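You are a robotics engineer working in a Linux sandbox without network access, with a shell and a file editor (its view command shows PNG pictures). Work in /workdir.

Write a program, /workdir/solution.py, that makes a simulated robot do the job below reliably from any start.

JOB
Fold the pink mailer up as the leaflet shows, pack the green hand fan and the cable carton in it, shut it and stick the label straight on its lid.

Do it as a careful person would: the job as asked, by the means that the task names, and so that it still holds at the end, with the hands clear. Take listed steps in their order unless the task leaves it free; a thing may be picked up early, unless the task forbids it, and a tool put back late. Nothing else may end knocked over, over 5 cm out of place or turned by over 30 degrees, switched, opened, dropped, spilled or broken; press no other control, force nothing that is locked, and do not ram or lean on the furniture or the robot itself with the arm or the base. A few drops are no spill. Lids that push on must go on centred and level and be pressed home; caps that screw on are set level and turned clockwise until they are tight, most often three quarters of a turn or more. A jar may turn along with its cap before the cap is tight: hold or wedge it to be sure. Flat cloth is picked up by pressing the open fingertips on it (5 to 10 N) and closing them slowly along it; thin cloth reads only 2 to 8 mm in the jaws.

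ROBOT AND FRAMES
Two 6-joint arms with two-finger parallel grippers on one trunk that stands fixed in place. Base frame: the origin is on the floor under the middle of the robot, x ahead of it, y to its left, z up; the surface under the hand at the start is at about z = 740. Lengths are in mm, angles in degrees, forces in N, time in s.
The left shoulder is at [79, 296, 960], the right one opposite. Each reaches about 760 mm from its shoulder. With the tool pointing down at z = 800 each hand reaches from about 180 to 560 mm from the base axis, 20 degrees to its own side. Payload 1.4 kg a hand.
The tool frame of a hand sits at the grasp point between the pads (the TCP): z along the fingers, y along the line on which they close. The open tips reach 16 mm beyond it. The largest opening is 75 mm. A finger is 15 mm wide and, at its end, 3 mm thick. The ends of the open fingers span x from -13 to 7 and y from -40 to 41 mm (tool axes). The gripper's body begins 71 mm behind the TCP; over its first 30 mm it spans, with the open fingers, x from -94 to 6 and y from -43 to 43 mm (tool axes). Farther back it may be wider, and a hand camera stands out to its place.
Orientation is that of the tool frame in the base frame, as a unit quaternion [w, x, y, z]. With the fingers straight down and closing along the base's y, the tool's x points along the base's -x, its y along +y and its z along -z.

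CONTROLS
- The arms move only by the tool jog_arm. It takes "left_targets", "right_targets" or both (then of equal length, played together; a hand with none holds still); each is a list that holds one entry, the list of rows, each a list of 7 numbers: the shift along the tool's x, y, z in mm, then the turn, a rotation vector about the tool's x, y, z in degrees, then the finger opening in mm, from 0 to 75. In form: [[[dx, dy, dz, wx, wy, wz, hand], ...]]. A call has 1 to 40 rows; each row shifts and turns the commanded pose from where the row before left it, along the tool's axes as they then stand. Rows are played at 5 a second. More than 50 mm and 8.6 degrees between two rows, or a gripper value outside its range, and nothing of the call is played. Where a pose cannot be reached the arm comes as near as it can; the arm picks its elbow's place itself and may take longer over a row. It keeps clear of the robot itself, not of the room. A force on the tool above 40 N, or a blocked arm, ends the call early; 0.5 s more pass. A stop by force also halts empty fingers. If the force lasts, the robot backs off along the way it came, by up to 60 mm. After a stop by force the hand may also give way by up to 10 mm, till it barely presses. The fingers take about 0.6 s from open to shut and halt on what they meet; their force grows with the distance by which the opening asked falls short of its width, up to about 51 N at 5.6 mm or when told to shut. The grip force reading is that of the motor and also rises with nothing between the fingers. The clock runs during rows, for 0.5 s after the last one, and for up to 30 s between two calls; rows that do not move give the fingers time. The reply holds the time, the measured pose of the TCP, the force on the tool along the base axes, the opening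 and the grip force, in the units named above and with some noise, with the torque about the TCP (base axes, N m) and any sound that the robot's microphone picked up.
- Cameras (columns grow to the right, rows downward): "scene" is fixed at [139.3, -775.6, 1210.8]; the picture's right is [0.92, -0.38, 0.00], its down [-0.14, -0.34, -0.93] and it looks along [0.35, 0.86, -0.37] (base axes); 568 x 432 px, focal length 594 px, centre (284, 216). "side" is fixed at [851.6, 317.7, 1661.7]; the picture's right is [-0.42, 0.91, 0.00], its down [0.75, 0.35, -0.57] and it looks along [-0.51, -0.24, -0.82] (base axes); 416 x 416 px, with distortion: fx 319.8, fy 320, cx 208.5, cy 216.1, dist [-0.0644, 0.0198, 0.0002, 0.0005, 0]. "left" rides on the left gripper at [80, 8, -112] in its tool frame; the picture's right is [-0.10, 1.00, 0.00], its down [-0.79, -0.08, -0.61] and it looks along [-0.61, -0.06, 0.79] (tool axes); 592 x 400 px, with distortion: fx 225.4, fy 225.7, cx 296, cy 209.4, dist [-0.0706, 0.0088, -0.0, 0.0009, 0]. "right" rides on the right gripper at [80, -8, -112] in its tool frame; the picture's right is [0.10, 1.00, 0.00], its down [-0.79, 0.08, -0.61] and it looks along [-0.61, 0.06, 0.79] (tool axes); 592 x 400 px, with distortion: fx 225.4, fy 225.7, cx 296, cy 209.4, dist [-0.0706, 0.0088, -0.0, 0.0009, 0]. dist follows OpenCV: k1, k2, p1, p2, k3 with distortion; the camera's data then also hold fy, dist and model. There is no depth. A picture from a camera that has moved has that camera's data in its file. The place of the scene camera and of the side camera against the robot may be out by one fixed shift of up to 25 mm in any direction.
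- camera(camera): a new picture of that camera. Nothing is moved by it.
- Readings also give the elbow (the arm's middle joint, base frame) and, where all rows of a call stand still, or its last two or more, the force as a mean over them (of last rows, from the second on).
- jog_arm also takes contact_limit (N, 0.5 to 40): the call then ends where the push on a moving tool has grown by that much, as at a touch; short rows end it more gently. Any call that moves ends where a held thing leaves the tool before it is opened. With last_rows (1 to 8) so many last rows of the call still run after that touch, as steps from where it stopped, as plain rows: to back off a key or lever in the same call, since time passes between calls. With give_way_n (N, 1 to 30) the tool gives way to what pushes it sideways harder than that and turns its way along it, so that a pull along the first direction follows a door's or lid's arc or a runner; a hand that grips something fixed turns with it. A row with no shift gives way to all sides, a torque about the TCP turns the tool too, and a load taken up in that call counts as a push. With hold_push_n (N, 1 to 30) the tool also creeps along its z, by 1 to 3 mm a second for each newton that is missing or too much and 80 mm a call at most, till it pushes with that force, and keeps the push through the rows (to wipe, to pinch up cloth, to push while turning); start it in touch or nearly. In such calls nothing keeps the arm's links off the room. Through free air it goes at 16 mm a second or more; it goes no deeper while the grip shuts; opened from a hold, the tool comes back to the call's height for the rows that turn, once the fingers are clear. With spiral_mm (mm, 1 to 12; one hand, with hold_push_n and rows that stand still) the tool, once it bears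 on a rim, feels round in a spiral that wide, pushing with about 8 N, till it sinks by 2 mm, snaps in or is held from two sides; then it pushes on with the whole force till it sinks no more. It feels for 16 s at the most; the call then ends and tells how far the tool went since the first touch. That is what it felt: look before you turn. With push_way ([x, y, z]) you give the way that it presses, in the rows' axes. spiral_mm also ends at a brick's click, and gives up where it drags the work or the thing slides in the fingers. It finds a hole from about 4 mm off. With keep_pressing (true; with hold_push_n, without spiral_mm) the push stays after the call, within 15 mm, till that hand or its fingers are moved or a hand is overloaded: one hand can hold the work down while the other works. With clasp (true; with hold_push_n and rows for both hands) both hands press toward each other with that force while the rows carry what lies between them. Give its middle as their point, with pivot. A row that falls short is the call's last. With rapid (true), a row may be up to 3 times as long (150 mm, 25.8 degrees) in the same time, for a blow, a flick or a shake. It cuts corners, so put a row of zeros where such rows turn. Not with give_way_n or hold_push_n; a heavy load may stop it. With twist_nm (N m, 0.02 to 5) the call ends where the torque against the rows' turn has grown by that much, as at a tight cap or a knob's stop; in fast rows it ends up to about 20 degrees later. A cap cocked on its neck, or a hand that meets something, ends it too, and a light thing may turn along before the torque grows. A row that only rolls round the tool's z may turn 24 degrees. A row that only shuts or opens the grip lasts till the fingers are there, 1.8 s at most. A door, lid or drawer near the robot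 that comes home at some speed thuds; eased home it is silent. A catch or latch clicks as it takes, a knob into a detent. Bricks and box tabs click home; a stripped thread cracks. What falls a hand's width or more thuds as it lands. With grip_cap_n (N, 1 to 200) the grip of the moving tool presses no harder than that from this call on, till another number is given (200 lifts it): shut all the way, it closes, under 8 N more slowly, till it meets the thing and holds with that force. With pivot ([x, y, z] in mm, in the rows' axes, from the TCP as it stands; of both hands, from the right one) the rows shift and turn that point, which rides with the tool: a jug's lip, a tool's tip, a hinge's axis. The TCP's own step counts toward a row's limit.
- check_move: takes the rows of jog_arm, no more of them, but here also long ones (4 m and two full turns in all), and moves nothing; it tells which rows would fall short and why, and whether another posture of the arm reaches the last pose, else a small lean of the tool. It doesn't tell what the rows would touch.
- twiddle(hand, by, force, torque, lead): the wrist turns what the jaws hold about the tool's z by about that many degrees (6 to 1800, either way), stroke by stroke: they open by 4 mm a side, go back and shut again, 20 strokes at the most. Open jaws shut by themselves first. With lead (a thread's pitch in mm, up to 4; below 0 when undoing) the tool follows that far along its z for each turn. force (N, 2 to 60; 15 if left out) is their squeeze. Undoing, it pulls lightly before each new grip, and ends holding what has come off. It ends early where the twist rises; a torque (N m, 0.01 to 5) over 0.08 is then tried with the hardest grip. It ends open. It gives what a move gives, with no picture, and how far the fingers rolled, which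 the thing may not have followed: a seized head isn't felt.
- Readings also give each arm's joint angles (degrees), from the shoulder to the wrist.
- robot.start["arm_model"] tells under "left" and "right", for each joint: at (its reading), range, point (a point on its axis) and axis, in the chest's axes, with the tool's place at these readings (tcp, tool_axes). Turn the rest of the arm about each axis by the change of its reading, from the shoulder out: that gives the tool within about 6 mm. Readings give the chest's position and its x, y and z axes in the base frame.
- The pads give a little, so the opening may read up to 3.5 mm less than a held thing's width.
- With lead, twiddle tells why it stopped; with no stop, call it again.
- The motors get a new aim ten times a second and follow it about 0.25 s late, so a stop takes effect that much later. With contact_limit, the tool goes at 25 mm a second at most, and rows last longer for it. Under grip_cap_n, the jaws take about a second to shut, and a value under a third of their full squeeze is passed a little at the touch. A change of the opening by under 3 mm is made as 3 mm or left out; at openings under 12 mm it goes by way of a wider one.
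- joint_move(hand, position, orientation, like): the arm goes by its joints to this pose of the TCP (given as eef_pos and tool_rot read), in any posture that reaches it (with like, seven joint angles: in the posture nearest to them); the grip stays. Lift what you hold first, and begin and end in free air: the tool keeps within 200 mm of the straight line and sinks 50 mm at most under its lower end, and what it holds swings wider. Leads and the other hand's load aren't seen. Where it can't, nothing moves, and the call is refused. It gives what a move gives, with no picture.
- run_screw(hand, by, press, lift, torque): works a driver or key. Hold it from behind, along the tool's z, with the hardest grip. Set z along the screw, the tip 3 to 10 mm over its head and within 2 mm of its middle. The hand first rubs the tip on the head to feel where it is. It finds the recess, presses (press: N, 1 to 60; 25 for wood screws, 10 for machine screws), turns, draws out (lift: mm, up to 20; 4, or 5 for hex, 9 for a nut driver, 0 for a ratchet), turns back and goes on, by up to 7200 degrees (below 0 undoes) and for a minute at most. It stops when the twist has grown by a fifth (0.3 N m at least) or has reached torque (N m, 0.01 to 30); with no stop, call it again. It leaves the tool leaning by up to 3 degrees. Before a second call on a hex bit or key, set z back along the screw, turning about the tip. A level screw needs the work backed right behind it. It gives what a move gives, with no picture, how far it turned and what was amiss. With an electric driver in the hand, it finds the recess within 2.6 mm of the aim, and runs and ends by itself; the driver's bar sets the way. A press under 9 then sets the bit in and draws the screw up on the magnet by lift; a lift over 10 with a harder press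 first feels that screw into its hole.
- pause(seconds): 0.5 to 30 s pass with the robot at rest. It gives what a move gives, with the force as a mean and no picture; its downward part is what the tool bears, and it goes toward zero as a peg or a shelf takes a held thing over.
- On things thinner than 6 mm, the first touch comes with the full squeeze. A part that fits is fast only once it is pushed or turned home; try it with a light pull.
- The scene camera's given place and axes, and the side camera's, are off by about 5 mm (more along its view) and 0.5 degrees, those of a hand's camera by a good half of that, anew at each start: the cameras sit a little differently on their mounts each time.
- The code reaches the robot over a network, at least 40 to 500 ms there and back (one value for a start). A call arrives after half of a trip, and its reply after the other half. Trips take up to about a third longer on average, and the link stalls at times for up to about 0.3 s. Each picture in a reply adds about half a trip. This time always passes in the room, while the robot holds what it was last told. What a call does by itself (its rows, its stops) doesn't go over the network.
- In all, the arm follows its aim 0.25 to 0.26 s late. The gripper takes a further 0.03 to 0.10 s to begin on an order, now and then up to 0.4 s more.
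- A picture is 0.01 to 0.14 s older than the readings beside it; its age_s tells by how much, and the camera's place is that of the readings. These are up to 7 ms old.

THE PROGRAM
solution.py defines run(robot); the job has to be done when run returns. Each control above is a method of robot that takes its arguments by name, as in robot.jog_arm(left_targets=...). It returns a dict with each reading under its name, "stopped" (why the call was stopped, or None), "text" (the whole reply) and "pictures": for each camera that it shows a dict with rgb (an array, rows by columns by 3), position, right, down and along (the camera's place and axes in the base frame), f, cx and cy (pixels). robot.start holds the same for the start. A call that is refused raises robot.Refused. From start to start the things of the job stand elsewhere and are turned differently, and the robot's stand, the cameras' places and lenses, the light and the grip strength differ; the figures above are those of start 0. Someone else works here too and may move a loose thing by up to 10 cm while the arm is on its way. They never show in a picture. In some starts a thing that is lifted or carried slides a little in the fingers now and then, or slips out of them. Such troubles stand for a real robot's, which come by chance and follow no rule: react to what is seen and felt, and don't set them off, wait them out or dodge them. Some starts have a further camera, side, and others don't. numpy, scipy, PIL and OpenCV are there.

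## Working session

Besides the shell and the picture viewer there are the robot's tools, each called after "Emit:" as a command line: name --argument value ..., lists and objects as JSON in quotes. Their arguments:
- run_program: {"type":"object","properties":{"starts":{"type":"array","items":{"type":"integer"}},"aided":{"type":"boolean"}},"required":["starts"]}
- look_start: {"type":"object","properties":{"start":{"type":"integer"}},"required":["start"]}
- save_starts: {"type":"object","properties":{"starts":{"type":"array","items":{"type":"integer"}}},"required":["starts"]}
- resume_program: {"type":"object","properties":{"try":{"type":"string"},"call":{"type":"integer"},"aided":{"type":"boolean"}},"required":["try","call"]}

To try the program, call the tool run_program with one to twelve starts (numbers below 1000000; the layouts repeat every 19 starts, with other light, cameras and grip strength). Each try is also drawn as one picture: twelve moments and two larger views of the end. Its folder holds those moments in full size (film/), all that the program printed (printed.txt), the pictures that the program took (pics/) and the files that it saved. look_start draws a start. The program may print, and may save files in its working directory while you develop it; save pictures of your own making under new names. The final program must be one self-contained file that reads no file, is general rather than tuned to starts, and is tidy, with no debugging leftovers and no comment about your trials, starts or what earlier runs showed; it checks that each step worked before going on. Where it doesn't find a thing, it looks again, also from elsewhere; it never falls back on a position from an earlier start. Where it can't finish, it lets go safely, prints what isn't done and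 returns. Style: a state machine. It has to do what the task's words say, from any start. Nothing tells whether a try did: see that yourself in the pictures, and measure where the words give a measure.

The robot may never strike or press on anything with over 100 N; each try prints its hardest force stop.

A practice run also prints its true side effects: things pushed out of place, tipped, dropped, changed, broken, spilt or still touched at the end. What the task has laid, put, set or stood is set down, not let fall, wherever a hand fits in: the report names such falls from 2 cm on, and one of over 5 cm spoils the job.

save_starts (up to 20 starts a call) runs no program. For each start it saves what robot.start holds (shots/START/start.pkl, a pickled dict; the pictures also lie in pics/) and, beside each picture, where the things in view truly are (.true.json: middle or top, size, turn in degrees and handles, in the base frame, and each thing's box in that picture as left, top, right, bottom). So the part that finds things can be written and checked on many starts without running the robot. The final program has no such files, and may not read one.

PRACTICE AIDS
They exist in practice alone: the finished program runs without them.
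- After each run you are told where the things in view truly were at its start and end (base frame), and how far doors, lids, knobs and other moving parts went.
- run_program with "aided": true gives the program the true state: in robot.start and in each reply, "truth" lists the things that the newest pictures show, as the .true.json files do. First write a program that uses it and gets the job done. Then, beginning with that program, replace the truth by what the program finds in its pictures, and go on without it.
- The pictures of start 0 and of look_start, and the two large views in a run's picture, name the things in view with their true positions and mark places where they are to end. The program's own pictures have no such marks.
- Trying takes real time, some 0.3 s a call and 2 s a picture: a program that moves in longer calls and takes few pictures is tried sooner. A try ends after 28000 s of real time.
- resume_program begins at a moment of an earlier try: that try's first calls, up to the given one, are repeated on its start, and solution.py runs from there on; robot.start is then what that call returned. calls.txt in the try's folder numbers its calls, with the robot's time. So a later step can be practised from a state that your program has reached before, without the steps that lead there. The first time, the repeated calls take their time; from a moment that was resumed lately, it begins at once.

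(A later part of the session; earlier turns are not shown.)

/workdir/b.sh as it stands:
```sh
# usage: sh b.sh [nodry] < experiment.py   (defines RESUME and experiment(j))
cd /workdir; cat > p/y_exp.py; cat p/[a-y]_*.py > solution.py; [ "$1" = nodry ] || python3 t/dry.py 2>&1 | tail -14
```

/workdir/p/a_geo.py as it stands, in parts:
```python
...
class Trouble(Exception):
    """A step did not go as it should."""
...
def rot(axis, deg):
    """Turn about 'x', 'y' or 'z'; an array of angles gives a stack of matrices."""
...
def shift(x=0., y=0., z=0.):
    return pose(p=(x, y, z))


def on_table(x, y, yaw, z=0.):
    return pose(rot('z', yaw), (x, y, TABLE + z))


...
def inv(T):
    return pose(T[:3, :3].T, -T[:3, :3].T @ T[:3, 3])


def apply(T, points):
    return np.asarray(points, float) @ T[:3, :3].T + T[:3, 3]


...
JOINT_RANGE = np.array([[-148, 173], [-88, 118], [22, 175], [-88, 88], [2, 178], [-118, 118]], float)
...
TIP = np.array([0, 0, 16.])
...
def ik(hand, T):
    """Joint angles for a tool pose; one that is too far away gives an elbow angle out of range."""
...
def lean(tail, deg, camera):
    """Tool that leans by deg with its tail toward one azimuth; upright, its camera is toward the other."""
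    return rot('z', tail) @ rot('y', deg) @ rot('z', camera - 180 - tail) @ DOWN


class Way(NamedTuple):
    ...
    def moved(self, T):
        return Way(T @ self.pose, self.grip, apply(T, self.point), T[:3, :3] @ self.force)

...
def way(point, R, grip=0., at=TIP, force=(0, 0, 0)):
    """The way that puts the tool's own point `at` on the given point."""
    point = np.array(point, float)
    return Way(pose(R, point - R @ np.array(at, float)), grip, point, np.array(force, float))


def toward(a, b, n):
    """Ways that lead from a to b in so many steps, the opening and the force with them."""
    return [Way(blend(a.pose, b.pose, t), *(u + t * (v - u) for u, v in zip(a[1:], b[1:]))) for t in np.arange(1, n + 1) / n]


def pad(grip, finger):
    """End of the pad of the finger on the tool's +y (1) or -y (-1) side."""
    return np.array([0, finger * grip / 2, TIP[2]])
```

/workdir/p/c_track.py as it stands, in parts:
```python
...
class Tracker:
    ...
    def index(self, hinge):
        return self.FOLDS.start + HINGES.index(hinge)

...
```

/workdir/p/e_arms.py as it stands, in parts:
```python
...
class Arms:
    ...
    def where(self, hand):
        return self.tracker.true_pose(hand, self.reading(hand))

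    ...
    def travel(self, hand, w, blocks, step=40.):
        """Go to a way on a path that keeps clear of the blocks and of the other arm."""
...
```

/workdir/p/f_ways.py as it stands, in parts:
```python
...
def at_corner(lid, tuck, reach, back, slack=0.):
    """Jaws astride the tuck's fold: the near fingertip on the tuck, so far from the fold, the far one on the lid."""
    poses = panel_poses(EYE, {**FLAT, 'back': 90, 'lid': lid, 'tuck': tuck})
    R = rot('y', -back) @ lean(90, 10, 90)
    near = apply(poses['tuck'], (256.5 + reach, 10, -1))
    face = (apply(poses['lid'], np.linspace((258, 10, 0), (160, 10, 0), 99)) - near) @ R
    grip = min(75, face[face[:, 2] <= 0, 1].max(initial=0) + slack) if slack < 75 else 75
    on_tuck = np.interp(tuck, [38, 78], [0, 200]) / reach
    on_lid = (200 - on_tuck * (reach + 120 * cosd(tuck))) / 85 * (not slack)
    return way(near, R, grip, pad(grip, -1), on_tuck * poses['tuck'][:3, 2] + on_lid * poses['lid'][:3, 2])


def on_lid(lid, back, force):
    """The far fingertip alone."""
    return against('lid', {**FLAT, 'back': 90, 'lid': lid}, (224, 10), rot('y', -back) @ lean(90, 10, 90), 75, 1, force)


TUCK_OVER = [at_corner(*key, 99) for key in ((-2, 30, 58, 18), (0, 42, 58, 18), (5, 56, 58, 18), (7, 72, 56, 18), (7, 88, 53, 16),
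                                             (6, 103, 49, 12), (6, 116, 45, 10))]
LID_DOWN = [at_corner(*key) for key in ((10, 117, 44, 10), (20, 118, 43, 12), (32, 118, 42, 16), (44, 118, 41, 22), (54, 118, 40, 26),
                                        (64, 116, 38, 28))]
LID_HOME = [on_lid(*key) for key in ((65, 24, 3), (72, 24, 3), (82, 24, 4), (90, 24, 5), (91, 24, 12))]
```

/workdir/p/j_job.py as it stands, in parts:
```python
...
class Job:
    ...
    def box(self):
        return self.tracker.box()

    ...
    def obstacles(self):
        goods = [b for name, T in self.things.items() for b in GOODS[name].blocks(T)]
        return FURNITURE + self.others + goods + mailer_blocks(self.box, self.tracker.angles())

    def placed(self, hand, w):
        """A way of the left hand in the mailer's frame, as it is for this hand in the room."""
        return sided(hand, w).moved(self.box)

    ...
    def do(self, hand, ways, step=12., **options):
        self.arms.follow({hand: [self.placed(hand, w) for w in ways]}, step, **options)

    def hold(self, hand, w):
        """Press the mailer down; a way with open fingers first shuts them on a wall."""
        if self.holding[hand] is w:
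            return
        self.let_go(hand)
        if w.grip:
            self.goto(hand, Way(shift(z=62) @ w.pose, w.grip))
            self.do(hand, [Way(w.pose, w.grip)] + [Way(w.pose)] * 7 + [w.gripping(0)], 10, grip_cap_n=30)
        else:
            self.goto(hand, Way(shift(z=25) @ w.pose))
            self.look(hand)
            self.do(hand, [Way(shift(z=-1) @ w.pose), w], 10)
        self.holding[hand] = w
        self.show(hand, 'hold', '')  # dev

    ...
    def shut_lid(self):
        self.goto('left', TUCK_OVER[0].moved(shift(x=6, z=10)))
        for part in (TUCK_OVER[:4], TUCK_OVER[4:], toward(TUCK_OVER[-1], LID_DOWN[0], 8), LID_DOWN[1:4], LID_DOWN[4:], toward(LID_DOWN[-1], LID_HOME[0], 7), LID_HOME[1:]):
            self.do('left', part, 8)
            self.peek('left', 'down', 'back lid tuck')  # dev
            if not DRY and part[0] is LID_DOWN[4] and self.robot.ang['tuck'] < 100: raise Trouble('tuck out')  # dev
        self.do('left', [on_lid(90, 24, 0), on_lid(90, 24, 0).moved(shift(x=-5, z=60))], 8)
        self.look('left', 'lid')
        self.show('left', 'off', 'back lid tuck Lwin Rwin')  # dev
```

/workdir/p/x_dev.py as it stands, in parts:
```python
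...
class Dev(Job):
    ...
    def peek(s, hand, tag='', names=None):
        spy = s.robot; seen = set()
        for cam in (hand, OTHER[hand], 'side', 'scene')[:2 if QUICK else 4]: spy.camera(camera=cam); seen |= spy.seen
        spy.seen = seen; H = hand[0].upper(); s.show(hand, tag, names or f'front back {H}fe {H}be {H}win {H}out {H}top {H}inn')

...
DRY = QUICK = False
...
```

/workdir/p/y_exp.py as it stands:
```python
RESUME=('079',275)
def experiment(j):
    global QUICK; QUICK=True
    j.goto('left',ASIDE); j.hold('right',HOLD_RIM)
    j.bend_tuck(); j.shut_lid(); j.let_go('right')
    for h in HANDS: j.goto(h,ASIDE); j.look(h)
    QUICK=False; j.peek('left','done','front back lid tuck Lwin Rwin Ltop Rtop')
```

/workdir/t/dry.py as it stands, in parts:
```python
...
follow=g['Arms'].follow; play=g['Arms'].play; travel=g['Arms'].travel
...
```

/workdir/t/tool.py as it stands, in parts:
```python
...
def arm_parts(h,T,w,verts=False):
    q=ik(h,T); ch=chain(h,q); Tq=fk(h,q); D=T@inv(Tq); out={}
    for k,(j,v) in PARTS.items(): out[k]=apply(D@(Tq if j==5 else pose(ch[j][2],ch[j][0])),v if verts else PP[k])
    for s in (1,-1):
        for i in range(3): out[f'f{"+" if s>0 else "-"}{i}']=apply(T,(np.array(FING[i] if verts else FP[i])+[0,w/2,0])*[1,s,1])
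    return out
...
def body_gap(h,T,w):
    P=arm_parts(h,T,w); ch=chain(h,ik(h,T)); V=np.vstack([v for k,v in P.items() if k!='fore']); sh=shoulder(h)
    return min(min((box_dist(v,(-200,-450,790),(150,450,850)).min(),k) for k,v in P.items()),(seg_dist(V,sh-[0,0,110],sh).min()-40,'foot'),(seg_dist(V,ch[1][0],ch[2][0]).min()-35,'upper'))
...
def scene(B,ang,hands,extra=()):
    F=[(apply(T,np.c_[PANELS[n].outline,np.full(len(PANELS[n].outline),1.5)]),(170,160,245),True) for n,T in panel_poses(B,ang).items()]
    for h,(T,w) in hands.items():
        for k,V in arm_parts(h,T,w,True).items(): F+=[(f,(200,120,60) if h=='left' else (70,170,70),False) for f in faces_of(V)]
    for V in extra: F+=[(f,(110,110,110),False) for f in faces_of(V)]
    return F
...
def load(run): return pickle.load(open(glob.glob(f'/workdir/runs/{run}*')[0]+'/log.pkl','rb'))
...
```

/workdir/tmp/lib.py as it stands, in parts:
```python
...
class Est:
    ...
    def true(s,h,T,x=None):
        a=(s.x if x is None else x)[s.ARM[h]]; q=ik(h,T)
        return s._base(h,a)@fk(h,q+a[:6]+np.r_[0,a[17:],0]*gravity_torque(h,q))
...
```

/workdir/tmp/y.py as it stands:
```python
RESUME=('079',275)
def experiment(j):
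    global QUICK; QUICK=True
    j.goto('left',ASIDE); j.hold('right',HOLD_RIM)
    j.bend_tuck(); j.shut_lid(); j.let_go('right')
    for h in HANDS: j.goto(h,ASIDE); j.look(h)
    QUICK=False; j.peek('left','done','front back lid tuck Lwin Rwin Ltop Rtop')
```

```bash
cd /workdir
python3 - <<'E'
f='p/f_ways.py'; s=open(f).read()
s=s.replace("""((10, 117, 44, 10), (20, 118, 43, 12), (32, 118, 42, 16), (44, 118, 41, 22), (54, 118, 40, 26),
                                        (64, 116, 38, 28))]""","""((10, 114, 44, 10), (20, 113, 43, 12), (30, 113, 42, 15), (39, 114, 41, 19), (47, 115, 41, 23),
                                        (54, 115, 40, 26), (60, 115, 39, 27), (65, 114, 38, 28))]""")
s=s.replace("on_tuck = np.interp(tuck, [38, 78], [0, 200]) / reach","on_tuck = np.interp(tuck, [38, 78], [0, 200 if slack else 150]) / reach")
s=s.replace("((65, 24, 3), (72, 24, 3), (82, 24, 4), (90, 24, 5), (91, 24, 12))","((66, 24, 3), (72, 24, 3), (82, 24, 4), (90, 24, 5), (91, 24, 10))")
open(f,'w').write(s)
f='p/j_job.py'; s=open(f).read()
s=s.replace('''    def hold(self, hand, w):''','''    def steer(self, hand, ways, lead=np.zeros(3)):
        """Go through ways one by one, each led by as much as the loaded arm has lagged before."""
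        for w in ways:
            w = self.placed(hand, w)
            self.arms.follow({hand: [w.moved(shift(*lead))]}, 8)
            lag = apply(w.pose, TIP) - apply(self.arms.where(hand), TIP)
            lead = np.clip(lead + .7 * lag, -25, 25)
            self.peek(hand, f'lag {lag}', 'lid tuck')  # dev
        return lead

    def hold(self, hand, w):''')
i=s.index("        for part in (TUCK_OVER[:4]"); k=s.index("        self.do('left', [on_lid(90, 24, 0)")
s=s[:i]+'''        self.do('left', TUCK_OVER + toward(TUCK_OVER[-1], LID_DOWN[0], 8), 8)
        lead = self.steer('left', LID_DOWN + LID_DOWN[-1:])
        if not DRY and self.robot.ang['lid'] < 57: raise Trouble('tuck out')  # dev
        self.do('left', toward(LID_DOWN[-1].moved(shift(*lead)), LID_HOME[0], 7), 8)
        self.peek('left', 'open', 'back lid tuck')  # dev
        self.do('left', LID_HOME[1:], 8)
        self.peek('left', 'home', 'back lid tuck')  # dev
'''+s[k:]
open(f,'w').write(s)
E
sh b.sh < tmp/y.py
```

```text
dry done, t=71
```

Emit:
resume_program --try "runs/079_start2" --call 275 --aided true

```text
start 2: the program ran to its end; ended at 724 s after 59 calls; force stops 0; side effects: none; picture: runs/083_start2/film.png
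truly, at the start (base frame, mm): pink mailer middle [318.0, -10.0, 741.0], turned -92.0 degrees; green hand fan middle [248.0, 391.0, 761.0], turned -166.0 degrees; pink mailer inside top [322.0, -10.0, 743.0], turned -92.0 degrees; cable carton middle [532.0, 304.0, 749.0], turned -173.0 degrees; label middle [503.0, -377.0, 815.0], turned -97.0 degrees; pink mailer left inner wall middle [325.0, 222.0, 741.0], turned to 0.0 degrees (shut 90.0, open 0.0); pink mailer left wall top middle [324.0, 182.0, 741.0], turned to 0.0 degrees (shut 90.0, open 0.0); pink mailer left outer wall middle [322.0, 141.0, 741.0], turned to 0.0 degrees (shut 90.0, open 0.0); pink mailer left back ear middle [420.0, 125.0, 741.0], turned to 0.0 degrees (shut 90.0, open 0.0); pink mailer right front ear middle [216.0, -144.0, 741.0], turned to -0.0 degrees (shut 90.0, open 0.0); pink mailer right outer wall middle [313.0, -160.0, 741.0], turned to -0.0 degrees (shut 90.0, open 0.0); pink mailer left front ear middle [224.0, 131.0, 741.0], turned to -0.0 degrees (shut 90.0, open 0.0); pink mailer front wall middle [219.0, -7.0, 741.0], turned to 0.0 degrees (shut 90.0, open 0.0); pink mailer right wall top middle [312.0, -201.0, 741.0], turned to 0.0 degrees (shut 90.0, open 0.0); pink mailer right back ear middle [412.0, -150.0, 741.0], turned to 0.0 degrees (shut 90.0, open 0.0); pink mailer right inner wall middle [311.0, -242.0, 741.0], turned to 0.0 degrees (shut 90.0, open 0.0)
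truly, at the end (base frame, mm): label middle [503.0, -377.0, 815.0], turned -97.0 degrees; pink mailer right wall top middle [373.0, -96.0, 817.0], turned to 83.3 degrees (shut 90.0, open 0.0); pink mailer left wall top middle [373.0, 124.0, 817.0], turned to 87.8 degrees (shut 90.0, open 0.0); pink mailer right outer wall middle [373.0, -99.0, 779.0], turned to 89.7 degrees (shut 90.0, open 0.0); pink mailer left outer wall middle [373.0, 128.0, 779.0], turned to 89.6 degrees (shut 90.0, open 0.0); pink mailer right lid wing middle [375.0, -86.0, 787.0], turned to 93.4 degrees (shut 90.0, open 0.0); pink mailer right inner wall middle [373.0, -92.0, 780.0], turned to 96.1 degrees (shut 90.0, open 0.0); pink mailer left inner wall middle [373.0, 121.0, 780.0], turned to 91.6 degrees (shut 90.0, open 0.0); pink mailer left lid wing middle [374.0, 114.0, 787.0], turned to 94.0 degrees (shut 90.0, open 0.0); pink mailer lid middle [374.0, 14.0, 815.0], turned to 90.4 degrees (shut 90.0, open 0.0); pink mailer tuck flap middle [314.0, 14.0, 780.0], turned to 89.3 degrees (shut 90.0, open 0.0); pink mailer front wall middle [311.0, 14.0, 779.0], turned to 89.3 degrees (shut 90.0, open 0.0); pink mailer back wall middle [434.0, 14.0, 779.0], turned to 90.9 degrees (shut 90.0, open 0.0); label feeder middle [536.0, -382.0, 777.0], turned -97.0 degrees; mailer leaflet middle [771.0, -78.0, 873.0], turned -83.0 degrees
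truly, parts that move: pink mailer left inner wall turns from 90 (shut) to 0 (open) degrees: 0 at the start, 0 to 91.6 on the way, 91.6 at the end; pink mailer left wall top turns from 90 (shut) to 0 (open) degrees: 0 at the start, 0 to 88.1 on the way, 87.8 at the end; pink mailer left outer wall turns from 90 (shut) to 0 (open) degrees: 0 at the start, 0 to 89.6 on the way, 89.6 at the end; pink mailer left back ear turns from 90 (shut) to 0 (open) degrees: 0 at the start, 0 to 89.5 on the way, 89.5 at the end; pink mailer right front ear turns from 90 (shut) to 0 (open) degrees: -0 at the start, -0 to 89.6 on the way, 89.6 at the end; pink mailer right outer wall turns from 90 (shut) to 0 (open) degrees: -0 at the start, -0 to 90 on the way, 89.7 at the end; pink mailer left front ear turns from 90 (shut) to 0 (open) degrees: -0 at the start, -0 to 89.6 on the way, 89.5 at the end; pink mailer front wall turns from 90 (shut) to 0 (open) degrees: 0 at the start, 0 to 90 on the way, 89.3 at the end
#280 hold r[ -15 -107   74] e[27 36 46] F[ 0  0 17] w0  box[374, 14, 741, 0, 0]
#286 bent l[ 31  16 204] e[-1  2  0] F[-1  1  3] w3 back=88 lid=0 tuck=78 box[374, 14, 742, 0, 0]
#288 off l[ 18  33 260] e[ 1  0 -2] F[ 1 -1  0] w36 back=89 lid=-1 tuck=40 box[374, 14, 741, 0, 0]
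#293 lag [ 1.8 -2.1  4.6] l[ 22  12 171] e[ 7 -3  7] F[1 0 3] w43 lid=9 tuck=117 box[374, 14, 741, 0, 0]
#296 lag [-6.1 -1.9 -2.3] l[ 14  12 168] e[10 -2 10] F[ 2 -1  4] w43 lid=14 tuck=116 box[374, 14, 741, 0, 0]
#299 lag [-8.8 -1.7 -8. ] l[  4  12 162] e[14 -1 16] F[ 4 -4  6] w43 lid=20 tuck=116 box[374, 14, 741, 0, 0]
#302 lag [-1.  -1.3 -2.1] l[-14  11 143] e[10 -1 14] F[-1 -1  4] w43 lid=35 tuck=114 box[374, 14, 741, 0, 0]
#305 lag [ 3.9 -1.6  1.9] l[-25  12 127] e[ 5  1 10] F[0 0 3] w43 lid=48 tuck=111 box[374, 14, 741, 0, 0]
#308 lag [ 2.8 -2.5  1.6] l[-29  12 116] e[1 3 7] F[ 0 -2  4] w43 lid=55 tuck=110 box[374, 14, 741, 0, 0]
#311 lag [ 1.7 -1.4  0.4] l[-30  11 108] e[-2  4  5] F[-2  1  4] w45 lid=60 tuck=110 box[374, 14, 741, 0, 0]
#314 lag [-0.  -1.  -1.5] l[-30  11 102] e[-3  5  5] F[ 1 -1  5] w45 lid=65 tuck=110 box[374, 14, 741, 0, 0]
#317 lag [ 0.3 -1.2  0.1] l[-30  11 100] e[-4  6  5] F[-3  2  4] w45 lid=66 tuck=110 box[374, 14, 741, 0, 0]
#320 open l[-48   9  96] e[ 18 -10  10] F[2 0 3] w75 back=90? lid=63 tuck=106 box[373, 14, 741, 0, 0]
#323 home l[-65  15  58] e[ 28 -25  26] F[-1  2  9] w75 back=90? lid=90 tuck=89 box[373, 14, 741, 0, 0]
#325 off l[-63  14 120] e[ 2  4 -4] F[0 0 0] w75 back=90? lid=90 tuck=89 Lwin=94 Rwin=93 box[373, 14, 741, 0, 0]
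#334 done l[  2 201 119] e[-1  1 -1] F[-2  1  0] w0 front=89 back=91 lid=90 tuck=89 Lwin=94 Rwin=93 Ltop=88 Rtop=83 box[373, 14, 741, 0, 0]
== end @334 t=721 front=89 back=91 lid=90 tuck=89 Lfe=90? Lbe=90? Lwin=94 Lout=90 Ltop=88 Linn=92 Rfe=90? Rbe=90? Rwin=93 Rout=90 Rtop=83 Rinn=96 box[373, 14, 741, 0, 0]
```

```bash
cd /workdir
python3 - <<'E'
import json,glob,pickle,cv2,numpy as np
for s in (0,2,5):
    for f in sorted(glob.glob(f'shots/{s}/pics/*.true.json'))[:4]:
        d=json.load(open(f)); d=d if isinstance(d,list) else d.get('things',d)
        for t in d:
            if 'label' in t['name'] and 'scene' in f: print(s,f[-22:],t)
ims=[]
for s in (0,2,5,7,9,12):
    st=pickle.load(open(f'shots/{s}/start.pkl','rb'))
    f=glob.glob(f'shots/{s}/pics/*scene.true.json')[0]; d=json.load(open(f)); d=d if isinstance(d,list) else d.get('things',d)
    b=[t for t in d if t['name']=='label']
    if not b: continue
    l,t,r,bo=b[0]['box']; cx,cy=(l+r)//2,(t+bo)//2
    im=np.pad(st['pictures']['scene']['rgb'][...,::-1],((150,150),(150,150),(0,0)))[int(cy)+150-70:int(cy)+150+110,int(cx)+150-110:int(cx)+150+140]
    ims.append(cv2.resize(im,None,fx=2,fy=2,interpolation=cv2.INTER_CUBIC))
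while len(ims)<6: ims.append(ims[0]*0)
cv2.imwrite('tmp/a.png',np.vstack([np.hstack(ims[:3]),np.hstack(ims[3:6])]))
E
```

```text
0 cs/000_scene.true.json {'name': 'label', 'centre': [492.0, -310.0, 815.0], 'size': [100.0, 100.0, 0.0], 'yaw': -108.0, 'tilt': 0, 'foot_top_z': [814.0, 816.0], 'box': [368, 331, 484, 389]}
2 cs/000_scene.true.json {'name': 'label', 'centre': [503.0, -377.0, 815.0], 'size': [100.0, 100.0, 0.0], 'yaw': -97.0, 'tilt': 0, 'foot_top_z': [814.0, 816.0], 'box': [335, 331, 439, 391]}
5 cs/000_scene.true.json {'name': 'label', 'centre': [588.0, -370.0, 815.0], 'size': [100.0, 100.0, 0.0], 'yaw': -75.0, 'tilt': 0, 'foot_top_z': [814.0, 816.0], 'box': [339, 286, 425, 317]}
```

View /workdir/tmp/a.png

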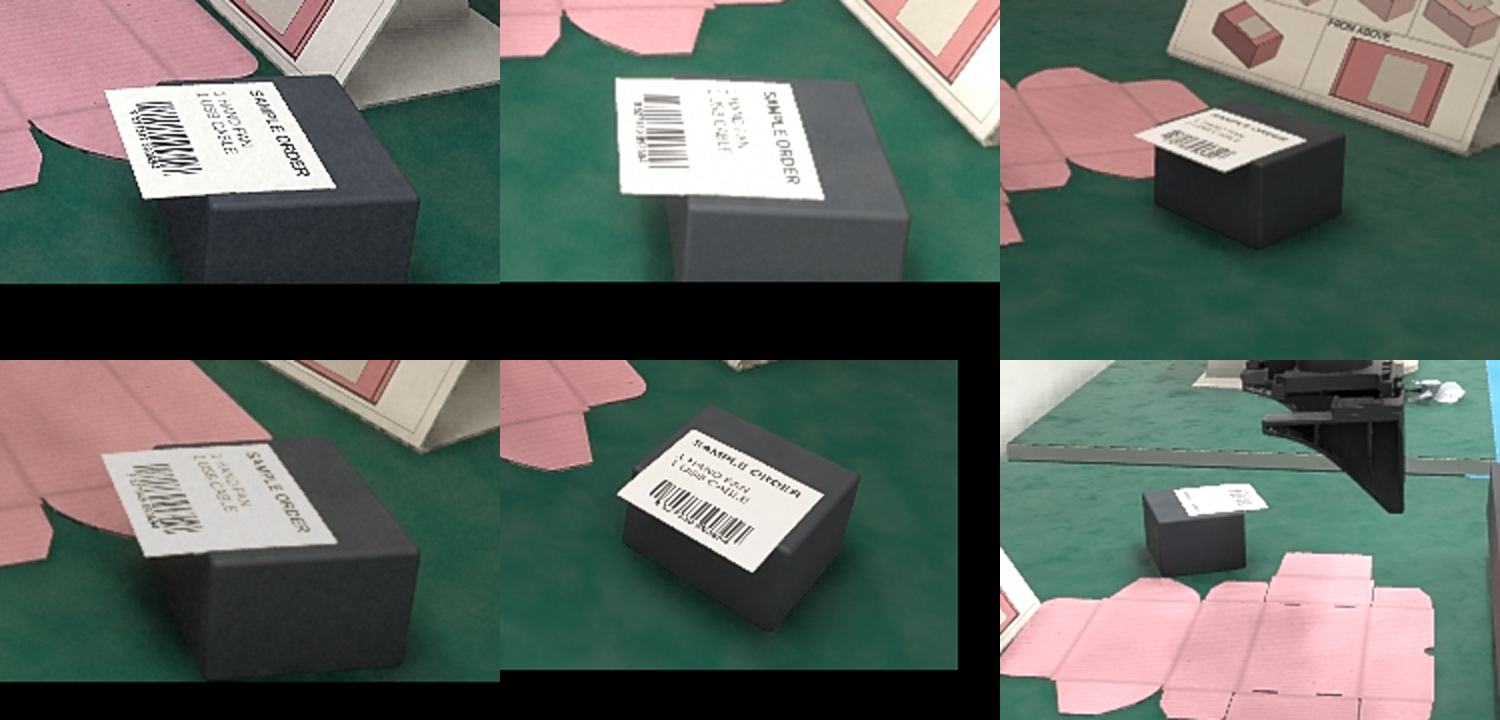

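```bash
cd /workdir/t; cat > o9.py <<'E'
from tool import *
import json
def truth(s):
    out={}
    for f in glob.glob(f'/workdir/shots/{s}/pics/*.true.json'):
        d=json.load(open(f)); d=d if isinstance(d,list) else d.get('things',d)
        for t in d: out[t['name']]=t
    return out
def lab(tilt,cam,az=0,Y=0):
    R=rot('y',tilt-90)@lean(0,0,cam)
    return way((-33,Y,0),rot('z',az)@R,20)
def m(T,w):
    W=w.moved(T); q=ik('right',W.pose); mm=np.minimum(q-JOINT_RANGE[:,0],JOINT_RANGE[:,1]-q)
    P=arm_parts('right',W.pose,20); tb=min(V[:,2].min()-740 for V in P.values())
    return '%4.0f/%d,%3.0f,%2.0f'%(mm.min(),mm.argmin(),min(99,body_gap('right',W.pose,20)[0]),min(tb,99))
if __name__=='__main__':
  for s in range(19):
    t=truth(s); l=t.get('label'); 
    if not l: print(s,'none'); continue
    T=on_table(*l['centre'][:2],l['yaw']+90,75)
    print(s,l['centre'][:2],round(l['yaw']+90),*[m(T,lab(t,90)) for t in (0,10,20,30)],'|',*[m(T,lab(t,270)) for t in (10,20,30)])
  for x,y in ((365,0),(365,100),(400,0),(400,100),(440,0),(440,100),(480,0),(480,-100)):
    T=on_table(x,y,0,82); print(x,y,*[m(T,lab(t,90)) for t in (0,10,20,30)],'|',*[m(T,lab(t,270)) for t in (10,20,30)])
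E
python3 o9.py
```

```text
0 [492.0, -310.0] -18  -48/3, 16,29  -30/3, 22,42   -5/3, 52,57   16/2, 78,64 |  -13/3, 46,42   11/3, 74,57   27/2, 99,64
1 [452.0, -356.0] -11  -59/3,-28,29  -43/3,-12,42  -17/3, 24,57    9/2, 51,64 |  -39/3, -3,42  -13/3, 34,57   11/2, 59,64
2 [503.0, -377.0] -7  -39/3, 23,29  -21/3, 28,42    2/3, 56,57   23/2, 97,64 |  -24/3, 43,42   -1/3, 69,57   21/2, 96,64
3 [479.0, -373.0] 36  -11/3, 89,29   15/4, 99,42   23/4, 99,57   32/4, 99,64 |   -0/5, 41,42  -16/5, 83,57  -23/5, 99,64
4 [497.0, -419.0] -9  -36/3, 19,29  -18/3, 24,42    5/3, 52,57   25/2, 94,64 |  -24/3, 36,42   -1/3, 63,57   21/2, 96,64
5 [588.0, -370.0] 15   -8/3, 99,29   12/3, 99,42   33/3, 99,57   50/5, 99,64 |   -1/3, 99,42   17/5, 99,57   13/5, 99,64
6 [632.0, -412.0] 20    8/3, 99,29   29/3, 99,42   42/4, 99,57   48/4, 99,64 |   14/3, 99,42   11/5, 99,57    5/5, 99,64
7 [486.0, -446.0] -23  -42/3, 10,29  -24/3, 16,42   -1/3, 44,57   21/2, 87,64 |  -20/3, 51,42    3/3, 76,57   24/2, 99,64
8 [605.0, -279.0] -25  -15/3, 99,29    4/3, 99,42   14/5, 99,57    9/5, 99,64 |   19/3, 99,42   41/3, 99,57   50/4, 99,64
9 [498.0, -370.0] 27  -15/3, 74,29   16/3, 84,42   31/4, 99,57   39/4, 99,64 |   -8/3, 35,42    2/5, 70,57   -5/5, 99,64
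10 [629.0, -447.0] 20   12/3, 99,29   34/3, 99,42   39/4, 99,57   45/4, 99,64 |   18/5, 99,42    9/5, 99,57    2/5, 99,64
11 [469.0, -449.0] 23  -11/3, 78,29   18/4, 94,42   25/4, 99,57   34/4, 99,64 |    5/3, 18,42   -9/5, 63,57  -17/5, 99,64
12 [503.0, -381.0] 24  -15/3, 73,29   14/3, 81,42   33/4, 99,57   40/4, 99,64 |   -9/3, 36,42    5/5, 70,57   -2/5, 99,64
13 [493.0, -437.0] -15  -38/3, 15,29  -20/3, 20,42    3/3, 48,57   24/2, 91,64 |  -23/3, 41,42    0/3, 68,57   22/2, 99,64
14 [546.0, -324.0] 23  -15/3, 99,29    7/3, 99,42   31/3, 99,57   47/2, 99,64 |   -9/3, 75,42   14/5, 99,57    9/5, 99,64
15 [650.0, -397.0] -29   -6/3, 99,29   11/3, 99,42   19/5, 99,57   16/5, 99,64 |   21/3, 99,42   41/3, 99,57   46/5, 99,64
16 [441.0, -435.0] -17  -53/3,-29,29  -36/3,-17,42  -10/3, 22,57   12/2, 65,64 |  -39/3, -4,42  -14/3, 32,57   11/2, 58,64
17 [514.0, -243.0] 0  -40/3, 42,29  -23/3, 46,42    0/3, 72,57   22/2, 99,64 |  -16/3, 43,42    7/3, 70,57   27/2, 99,64
18 [508.0, -278.0] -19  -41/3, 30,29  -22/3, 35,42    3/3, 64,57   13/5, 95,64 |   -4/3, 65,42   21/3, 92,57   34/2, 99,64
365 0  -31/3,-29,36    2/5,-21,49  -13/5,  8,64  -20/5, 38,71 |   16/4,-21,49   24/4,  9,64   33/4, 39,71
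365 100   -8/3,-29,36   -6/5,-21,49  -22/5,  8,64  -29/5, 38,71 |   13/4,-21,49   22/4,  9,64   31/4, 39,71
400 0  -27/3,-29,36    5/3, -0,49   -5/5, 19,64  -13/5, 55,71 |   21/4,  4,49   27/4, 19,64   35/4, 56,71
400 100   -6/3,-29,36    2/5,  4,49  -14/5, 19,64  -22/5, 55,71 |   17/4,  4,49   24/4, 19,64   33/4, 56,71
440 0  -22/3,-12,36    5/3,  0,49    2/5, 47,64   -6/5, 79,71 |   25/3, 10,49   31/4, 52,64   39/4, 79,71
440 100   -3/3, -1,36    8/5, 11,49   -7/5, 52,64  -15/5, 79,71 |   21/4, 19,49   27/4, 52,64   35/4, 79,71
480 0  -17/3, 22,36    7/3, 29,49    6/5, 65,64   -1/5, 99,71 |   25/3, 40,49   35/4, 74,64   42/4, 99,71
480 -100  -34/3, 10,36  -14/3, 17,49   12/3, 53,64    9/5, 96,71 |    4/3, 28,49   29/3, 64,64   41/2, 99,71
```

```bash
cd /workdir; cat > p/h_label.py <<'E'


# ---------------------------------------------------------------- the label, in a frame at its middle with x away from its free end

def label_pinch(tilt, swivel=0., grip=0.):
    """The right hand's pads about the label's overhang, pointing down by tilt."""
    return way((-33, 0, 0), rot('y', tilt) @ rot('z', swivel) @ rot('y', -90) @ lean(0, 0, 270), grip)
E
sh b.sh <<'E'
RESUME=('083',334)
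def lab(j,tag):
    j.peek('right',tag,'lid'); t=j.robot.things['label']; print('   ',{k:t[k] for k in t if k not in('name','box')})
def experiment(j):
    j.things={}; L=j.label; a=j.arms
    P=lambda *k,**kw: label_pinch(*k,**kw).moved(L)
    a.travel('right',P(25,0,40).moved(L@shift(x=-40)@inv(L)),j.obstacles()); lab(j,'before')
    a.follow({'right':[P(25,0,40)]},8); lab(j,'at')
    a.follow({'right':[P(25,0,g) for g in (30,20,10)]+[P(25)]*6},8,grip_cap_n=20); lab(j,'shut')
    a.follow({'right':[P(25).moved(shift(z=20))]},4); lab(j,'up20')
    a.follow({'right':[P(25).moved(shift(-5,0,60))]},6); lab(j,'up60')
    a.follow({'right':[P(25).moved(shift(-5,0,110))]},6); lab(j,'up110')
    w=label_pinch(25).moved(j.box@shift(0,0,150)); a.travel('right',w,j.obstacles()); lab(j,'over')
E
```

```text
TROUBLE 334 the right arm cannot make that move ['experiment', 'travel2', 'travel', 'play']
dry done, t=0
```

Emit:
resume_program --try "runs/083_start2" --call 334 --aided true

```text
start 2: the program ran to its end; ended at 724 s after 0 calls; force stops 0; side effects: none; picture: runs/084_start2/film.png
truly, at the start (base frame, mm): pink mailer middle [318.0, -10.0, 741.0], turned -92.0 degrees; green hand fan middle [248.0, 391.0, 761.0], turned -166.0 degrees; pink mailer inside top [322.0, -10.0, 743.0], turned -92.0 degrees; cable carton middle [532.0, 304.0, 749.0], turned -173.0 degrees; label middle [503.0, -377.0, 815.0], turned -97.0 degrees; pink mailer left inner wall middle [325.0, 222.0, 741.0], turned to 0.0 degrees (shut 90.0, open 0.0); pink mailer left wall top middle [324.0, 182.0, 741.0], turned to 0.0 degrees (shut 90.0, open 0.0); pink mailer left outer wall middle [322.0, 141.0, 741.0], turned to 0.0 degrees (shut 90.0, open 0.0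); pink mailer left back ear middle [420.0, 125.0, 741.0], turned to 0.0 degrees (shut 90.0, open 0.0); pink mailer right front ear middle [216.0, -144.0, 741.0], turned to -0.0 degrees (shut 90.0, open 0.0); pink mailer right outer wall middle [313.0, -160.0, 741.0], turned to -0.0 degrees (shut 90.0, open 0.0); pink mailer left front ear middle [224.0, 131.0, 741.0], turned to -0.0 degrees (shut 90.0, open 0.0); pink mailer front wall middle [219.0, -7.0, 741.0], turned to 0.0 degrees (shut 90.0, open 0.0); pink mailer right wall top middle [312.0, -201.0, 741.0], turned to 0.0 degrees (shut 90.0, open 0.0); pink mailer right back ear middle [412.0, -150.0, 741.0], turned to 0.0 degrees (shut 90.0, open 0.0); pink mailer right inner wall middle [311.0, -242.0, 741.0], turned to 0.0 degrees (shut 90.0, open 0.0)
truly, at the end (base frame, mm): pink mailer middle [373.0, 14.0, 741.0], turned -90.0 degrees; green hand fan middle [370.0, 9.0, 764.0], turned 179.0 degrees; pink mailer inside top [377.0, 14.0, 743.0], turned -90.0 degrees; cable carton middle [370.0, 63.0, 784.0], turned -179.0 degrees; label middle [503.0, -377.0, 815.0], turned -97.0 degrees; pink mailer right wall top middle [373.0, -96.0, 817.0], turned to 83.3 degrees (shut 90.0, open 0.0); pink mailer left wall top middle [373.0, 124.0, 817.0], turned to 87.8 degrees (shut 90.0, open 0.0); pink mailer right outer wall middle [373.0, -99.0, 779.0], turned to 89.7 degrees (shut 90.0, open 0.0); pink mailer left outer wall middle [373.0, 128.0, 779.0], turned to 89.6 degrees (shut 90.0, open 0.0); pink mailer right lid wing middle [375.0, -86.0, 787.0], turned to 93.4 degrees (shut 90.0, open 0.0); pink mailer right inner wall middle [373.0, -92.0, 780.0], turned to 96.1 degrees (shut 90.0, open 0.0);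 pink mailer left inner wall middle [373.0, 121.0, 780.0], turned to 91.6 degrees (shut 90.0, open 0.0); pink mailer left lid wing middle [374.0, 114.0, 787.0], turned to 94.0 degrees (shut 90.0, open 0.0); pink mailer right back ear middle [407.0, -96.0, 777.0], turned to 89.6 degrees (shut 90.0, open 0.0); pink mailer lid middle [374.0, 14.0, 815.0], turned to 90.4 degrees (shut 90.0, open 0.0); pink mailer tuck flap middle [314.0, 14.0, 780.0], turned to 89.3 degrees (shut 90.0, open 0.0)
truly, parts that move: pink mailer left inner wall turns from 90 (shut) to 0 (open) degrees: 0 at the start, 0 to 91.6 on the way, 91.6 at the end; pink mailer left wall top turns from 90 (shut) to 0 (open) degrees: 0 at the start, 0 to 88.1 on the way, 87.8 at the end; pink mailer left outer wall turns from 90 (shut) to 0 (open) degrees: 0 at the start, 0 to 89.6 on the way, 89.6 at the end; pink mailer left back ear turns from 90 (shut) to 0 (open) degrees: 0 at the start, 0 to 89.6 on the way, 89.6 at the end; pink mailer right front ear turns from 90 (shut) to 0 (open) degrees: -0 at the start, -0 to -0 on the way, -0 at the end; pink mailer right outer wall turns from 90 (shut) to 0 (open) degrees: -0 at the start, -0 to 90 on the way, 89.7 at the end; pink mailer left front ear turns from 90 (shut) to 0 (open) degrees: -0 at the start, -0 to -0 on the way, -0 at the end; pink mailer front wall turns from 90 (shut) to 0 (open) degrees: 0 at the start, 0 to 90 on the way, 89.3 at the end
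TROUBLE 334 the right arm cannot make that move ['experiment', 'travel', 'play']
== end @334 t=721 front=89? back=91? lid=90 tuck=89? Lfe=90? Lbe=90 Lwin=94 Lout=90 Ltop=88 Linn=92 Rfe=90? Rbe=90 Rwin=93 Rout=90 Rtop=83 Rinn=96 box[373, 14, 741, 0, 0]
```

```bash
cd /workdir; sed -i 's/P(25/P(32/g; s/x=-40/x=-32/; s/label_pinch(25)/label_pinch(32)/' p/y_exp.py; cp p/y_exp.py tmp/y.py; sh b.sh < tmp/y.py
```

```text
    {'centre': [503.0, -377.0, 815.0], 'size': [100.0, 100.0, 0.0], 'yaw': -97.0, 'tilt': 0, 'foot_top_z': [814.0, 816.0]}
    {'centre': [503.0, -377.0, 815.0], 'size': [100.0, 100.0, 0.0], 'yaw': -97.0, 'tilt': 0, 'foot_top_z': [814.0, 816.0]}
    {'centre': [503.0, -377.0, 815.0], 'size': [100.0, 100.0, 0.0], 'yaw': -97.0, 'tilt': 0, 'foot_top_z': [814.0, 816.0]}
    {'centre': [503.0, -377.0, 815.0], 'size': [100.0, 100.0, 0.0], 'yaw': -97.0, 'tilt': 0, 'foot_top_z': [814.0, 816.0]}
    {'centre': [503.0, -377.0, 815.0], 'size': [100.0, 100.0, 0.0], 'yaw': -97.0, 'tilt': 0, 'foot_top_z': [814.0, 816.0]}
    {'centre': [503.0, -377.0, 815.0], 'size': [100.0, 100.0, 0.0], 'yaw': -97.0, 'tilt': 0, 'foot_top_z': [814.0, 816.0]}
    {'centre': [503.0, -377.0, 815.0], 'size': [100.0, 100.0, 0.0], 'yaw': -97.0, 'tilt': 0, 'foot_top_z': [814.0, 816.0]}
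dry done, t=31
```

Emit:
resume_program --try "runs/083_start2" --call 334 --aided true

```text
start 2: the program ran to its end; ended at 757 s after 35 calls; force stops 0; side effects: mb label is still touched; picture: runs/085_start2/film.png
truly, at the start (base frame, mm): pink mailer middle [318.0, -10.0, 741.0], turned -92.0 degrees; green hand fan middle [248.0, 391.0, 761.0], turned -166.0 degrees; pink mailer inside top [322.0, -10.0, 743.0], turned -92.0 degrees; cable carton middle [532.0, 304.0, 749.0], turned -173.0 degrees; label middle [503.0, -377.0, 815.0], turned -97.0 degrees; pink mailer left inner wall middle [325.0, 222.0, 741.0], turned to 0.0 degrees (shut 90.0, open 0.0); pink mailer left wall top middle [324.0, 182.0, 741.0], turned to 0.0 degrees (shut 90.0, open 0.0); pink mailer left outer wall middle [322.0, 141.0, 741.0], turned to 0.0 degrees (shut 90.0, open 0.0); pink mailer left back ear middle [420.0, 125.0, 741.0], turned to 0.0 degrees (shut 90.0, open 0.0); pink mailer right front ear middle [216.0, -144.0, 741.0], turned to -0.0 degrees (shut 90.0, open 0.0); pink mailer right outer wall middle [313.0, -160.0, 741.0], turned to -0.0 degrees (shut 90.0, open 0.0); pink mailer left front ear middle [224.0, 131.0, 741.0], turned to -0.0 degrees (shut 90.0, open 0.0); pink mailer front wall middle [219.0, -7.0, 741.0], turned to 0.0 degrees (shut 90.0, open 0.0); pink mailer right wall top middle [312.0, -201.0, 741.0], turned to 0.0 degrees (shut 90.0, open 0.0); pink mailer right back ear middle [412.0, -150.0, 741.0], turned to 0.0 degrees (shut 90.0, open 0.0); pink mailer right inner wall middle [311.0, -242.0, 741.0], turned to 0.0 degrees (shut 90.0, open 0.0)
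truly, at the end (base frame, mm): pink mailer middle [317.0, 158.0, 741.0], turned -95.0 degrees; label middle [352.0, -22.0, 834.0], turned -107.0 degrees; pink mailer right wall top middle [308.0, 48.0, 817.0], turned to 82.7 degrees (shut 90.0, open 0.0); pink mailer right outer wall middle [308.0, 45.0, 779.0], turned to 89.7 degrees (shut 90.0, open 0.0); pink mailer left wall top middle [326.0, 268.0, 817.0], turned to 87.8 degrees (shut 90.0, open 0.0); pink mailer right inner wall middle [308.0, 52.0, 780.0], turned to 96.7 degrees (shut 90.0, open 0.0); label feeder middle [380.0, -38.0, 789.0], turned -107.0 degrees; pink mailer lid middle [318.0, 158.0, 816.0], turned to 89.9 degrees (shut 90.0, open 0.0); pink mailer left lid wing middle [326.0, 258.0, 788.0], turned to 93.9 degrees (shut 90.0, open 0.0); pink mailer left inner wall middle [326.0, 264.0, 780.0], turned to 91.6 degrees (shut 90.0, open 0.0); pink mailer back wall middle [378.0, 153.0, 779.0], turned to 90.9 degrees (shut 90.0, open 0.0); pink mailer left outer wall middle [327.0, 271.0, 779.0], turned to 89.6 degrees (shut 90.0, open 0.0); pink mailer tuck flap middle [258.0, 163.0, 781.0], turned to 89.8 degrees (shut 90.0, open 0.0); pink mailer front wall middle [255.0, 163.0, 779.0], turned to 89.3 degrees (shut 90.0, open 0.0)
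truly, parts that move: pink mailer left inner wall turns from 90 (shut) to 0 (open) degrees: 0 at the start, 0 to 91.6 on the way, 91.6 at the end; pink mailer left wall top turns from 90 (shut) to 0 (open) degrees: 0 at the start, 0 to 87.8 on the way, 87.8 at the end; pink mailer left outer wall turns from 90 (shut) to 0 (open) degrees: 0 at the start, 0 to 89.6 on the way, 89.6 at the end; pink mailer left back ear turns from 90 (shut) to 0 (open) degrees: 0 at the start, 0 to 0 on the way, 0 at the end; pink mailer right front ear turns from 90 (shut) to 0 (open) degrees: -0 at the start, -0 to -0 on the way, -0 at the end; pink mailer right outer wall turns from 90 (shut) to 0 (open) degrees: -0 at the start, -0 to 89.7 on the way, 89.7 at the end; pink mailer left front ear turns from 90 (shut) to 0 (open) degrees: -0 at the start, -0 to -0 on the way, -0 at the end; pink mailer front wall turns from 90 (shut) to 0 (open) degrees: 0 at the start, 0 to 89.3 on the way, 89.3 at the end
#339 before r[  68 -378   76] e[0 3 1] F[0 0 0] w40 lid=90 box[373, 14, 741, 0, 0]
    {'centre': [503.0, -377.0, 815.0], 'size': [100.0, 100.0, 0.0], 'yaw': -97.0, 'tilt': 0, 'foot_top_z': [814.0, 816.0]}
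#344 at r[  96 -383   75] e[-4  2  0] F[0 0 1] w40 lid=90 box[373, 14, 741, 0, 0]
    {'centre': [503.0, -377.0, 815.0], 'size': [100.0, 100.0, 0.0], 'yaw': -97.0, 'tilt': 0, 'foot_top_z': [814.0, 816.0]}
#349 shut r[  98 -383   83] e[-2  1  8] F[-8  3  5] w0 lid=90 box[373, 14, 741, 0, 0]
    {'centre': [503.0, -377.0, 823.0], 'size': [100.0, 100.0, 0.0], 'yaw': -97.0, 'tilt': 0, 'foot_top_z': [814.0, 832.0]}
#354 up20 r[  98 -382   86] e[-1  2 -9] F[ 8 -2 -9] w0 lid=90 box[373, 14, 741, 0, 0]
    {'centre': [503.0, -377.0, 824.0], 'size': [100.0, 100.0, 0.0], 'yaw': -97.0, 'tilt': 0, 'foot_top_z': [814.0, 834.0]}
#359 up60 r[  71 -378   92] e[-23   6 -43] F[  9  -1 -12] w0 lid=90 box[373, 14, 741, 0, 0]
    {'centre': [473.0, -371.0, 826.0], 'size': [100.0, 100.0, 0.0], 'yaw': -96.0, 'tilt': 0, 'foot_top_z': [814.0, 838.0]}
#364 up110 r[  45 -375  108] e[-50   9 -77] F[  9  -1 -18] w0 lid=90 box[373, 14, 741, 0, 0]
    {'centre': [444.0, -368.0, 837.0], 'size': [100.0, 100.0, 0.0], 'yaw': -95.0, 'tilt': 7, 'foot_top_z': [820.0, 855.0]}
#369 over r[-49 -18 103] e[-16 -18 -47] F[  0  -5 -11] w0 lid=90 box[317, 158, 741, -5, 0]
    {'centre': [352.0, -22.0, 834.0], 'size': [100.0, 100.0, 0.0], 'yaw': -107.0, 'tilt': 11, 'foot_top_z': [816.0, 852.0]}
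== end @369 t=755 front=89 back=91 lid=90 tuck=90 Lfe=90? Lbe=90? Lwin=94 Lout=90 Ltop=88 Linn=92 Rfe=90? Rbe=90? Rwin=93? Rout=90 Rtop=83 Rinn=97 box[317, 158, 741, -5, 0]
```

```bash
cd /workdir/t; python3 lg.py 085 "336,339,341,344,346,349,351,354,356,359,361,364" pic 4 0.66
```

```text
(no output)
```

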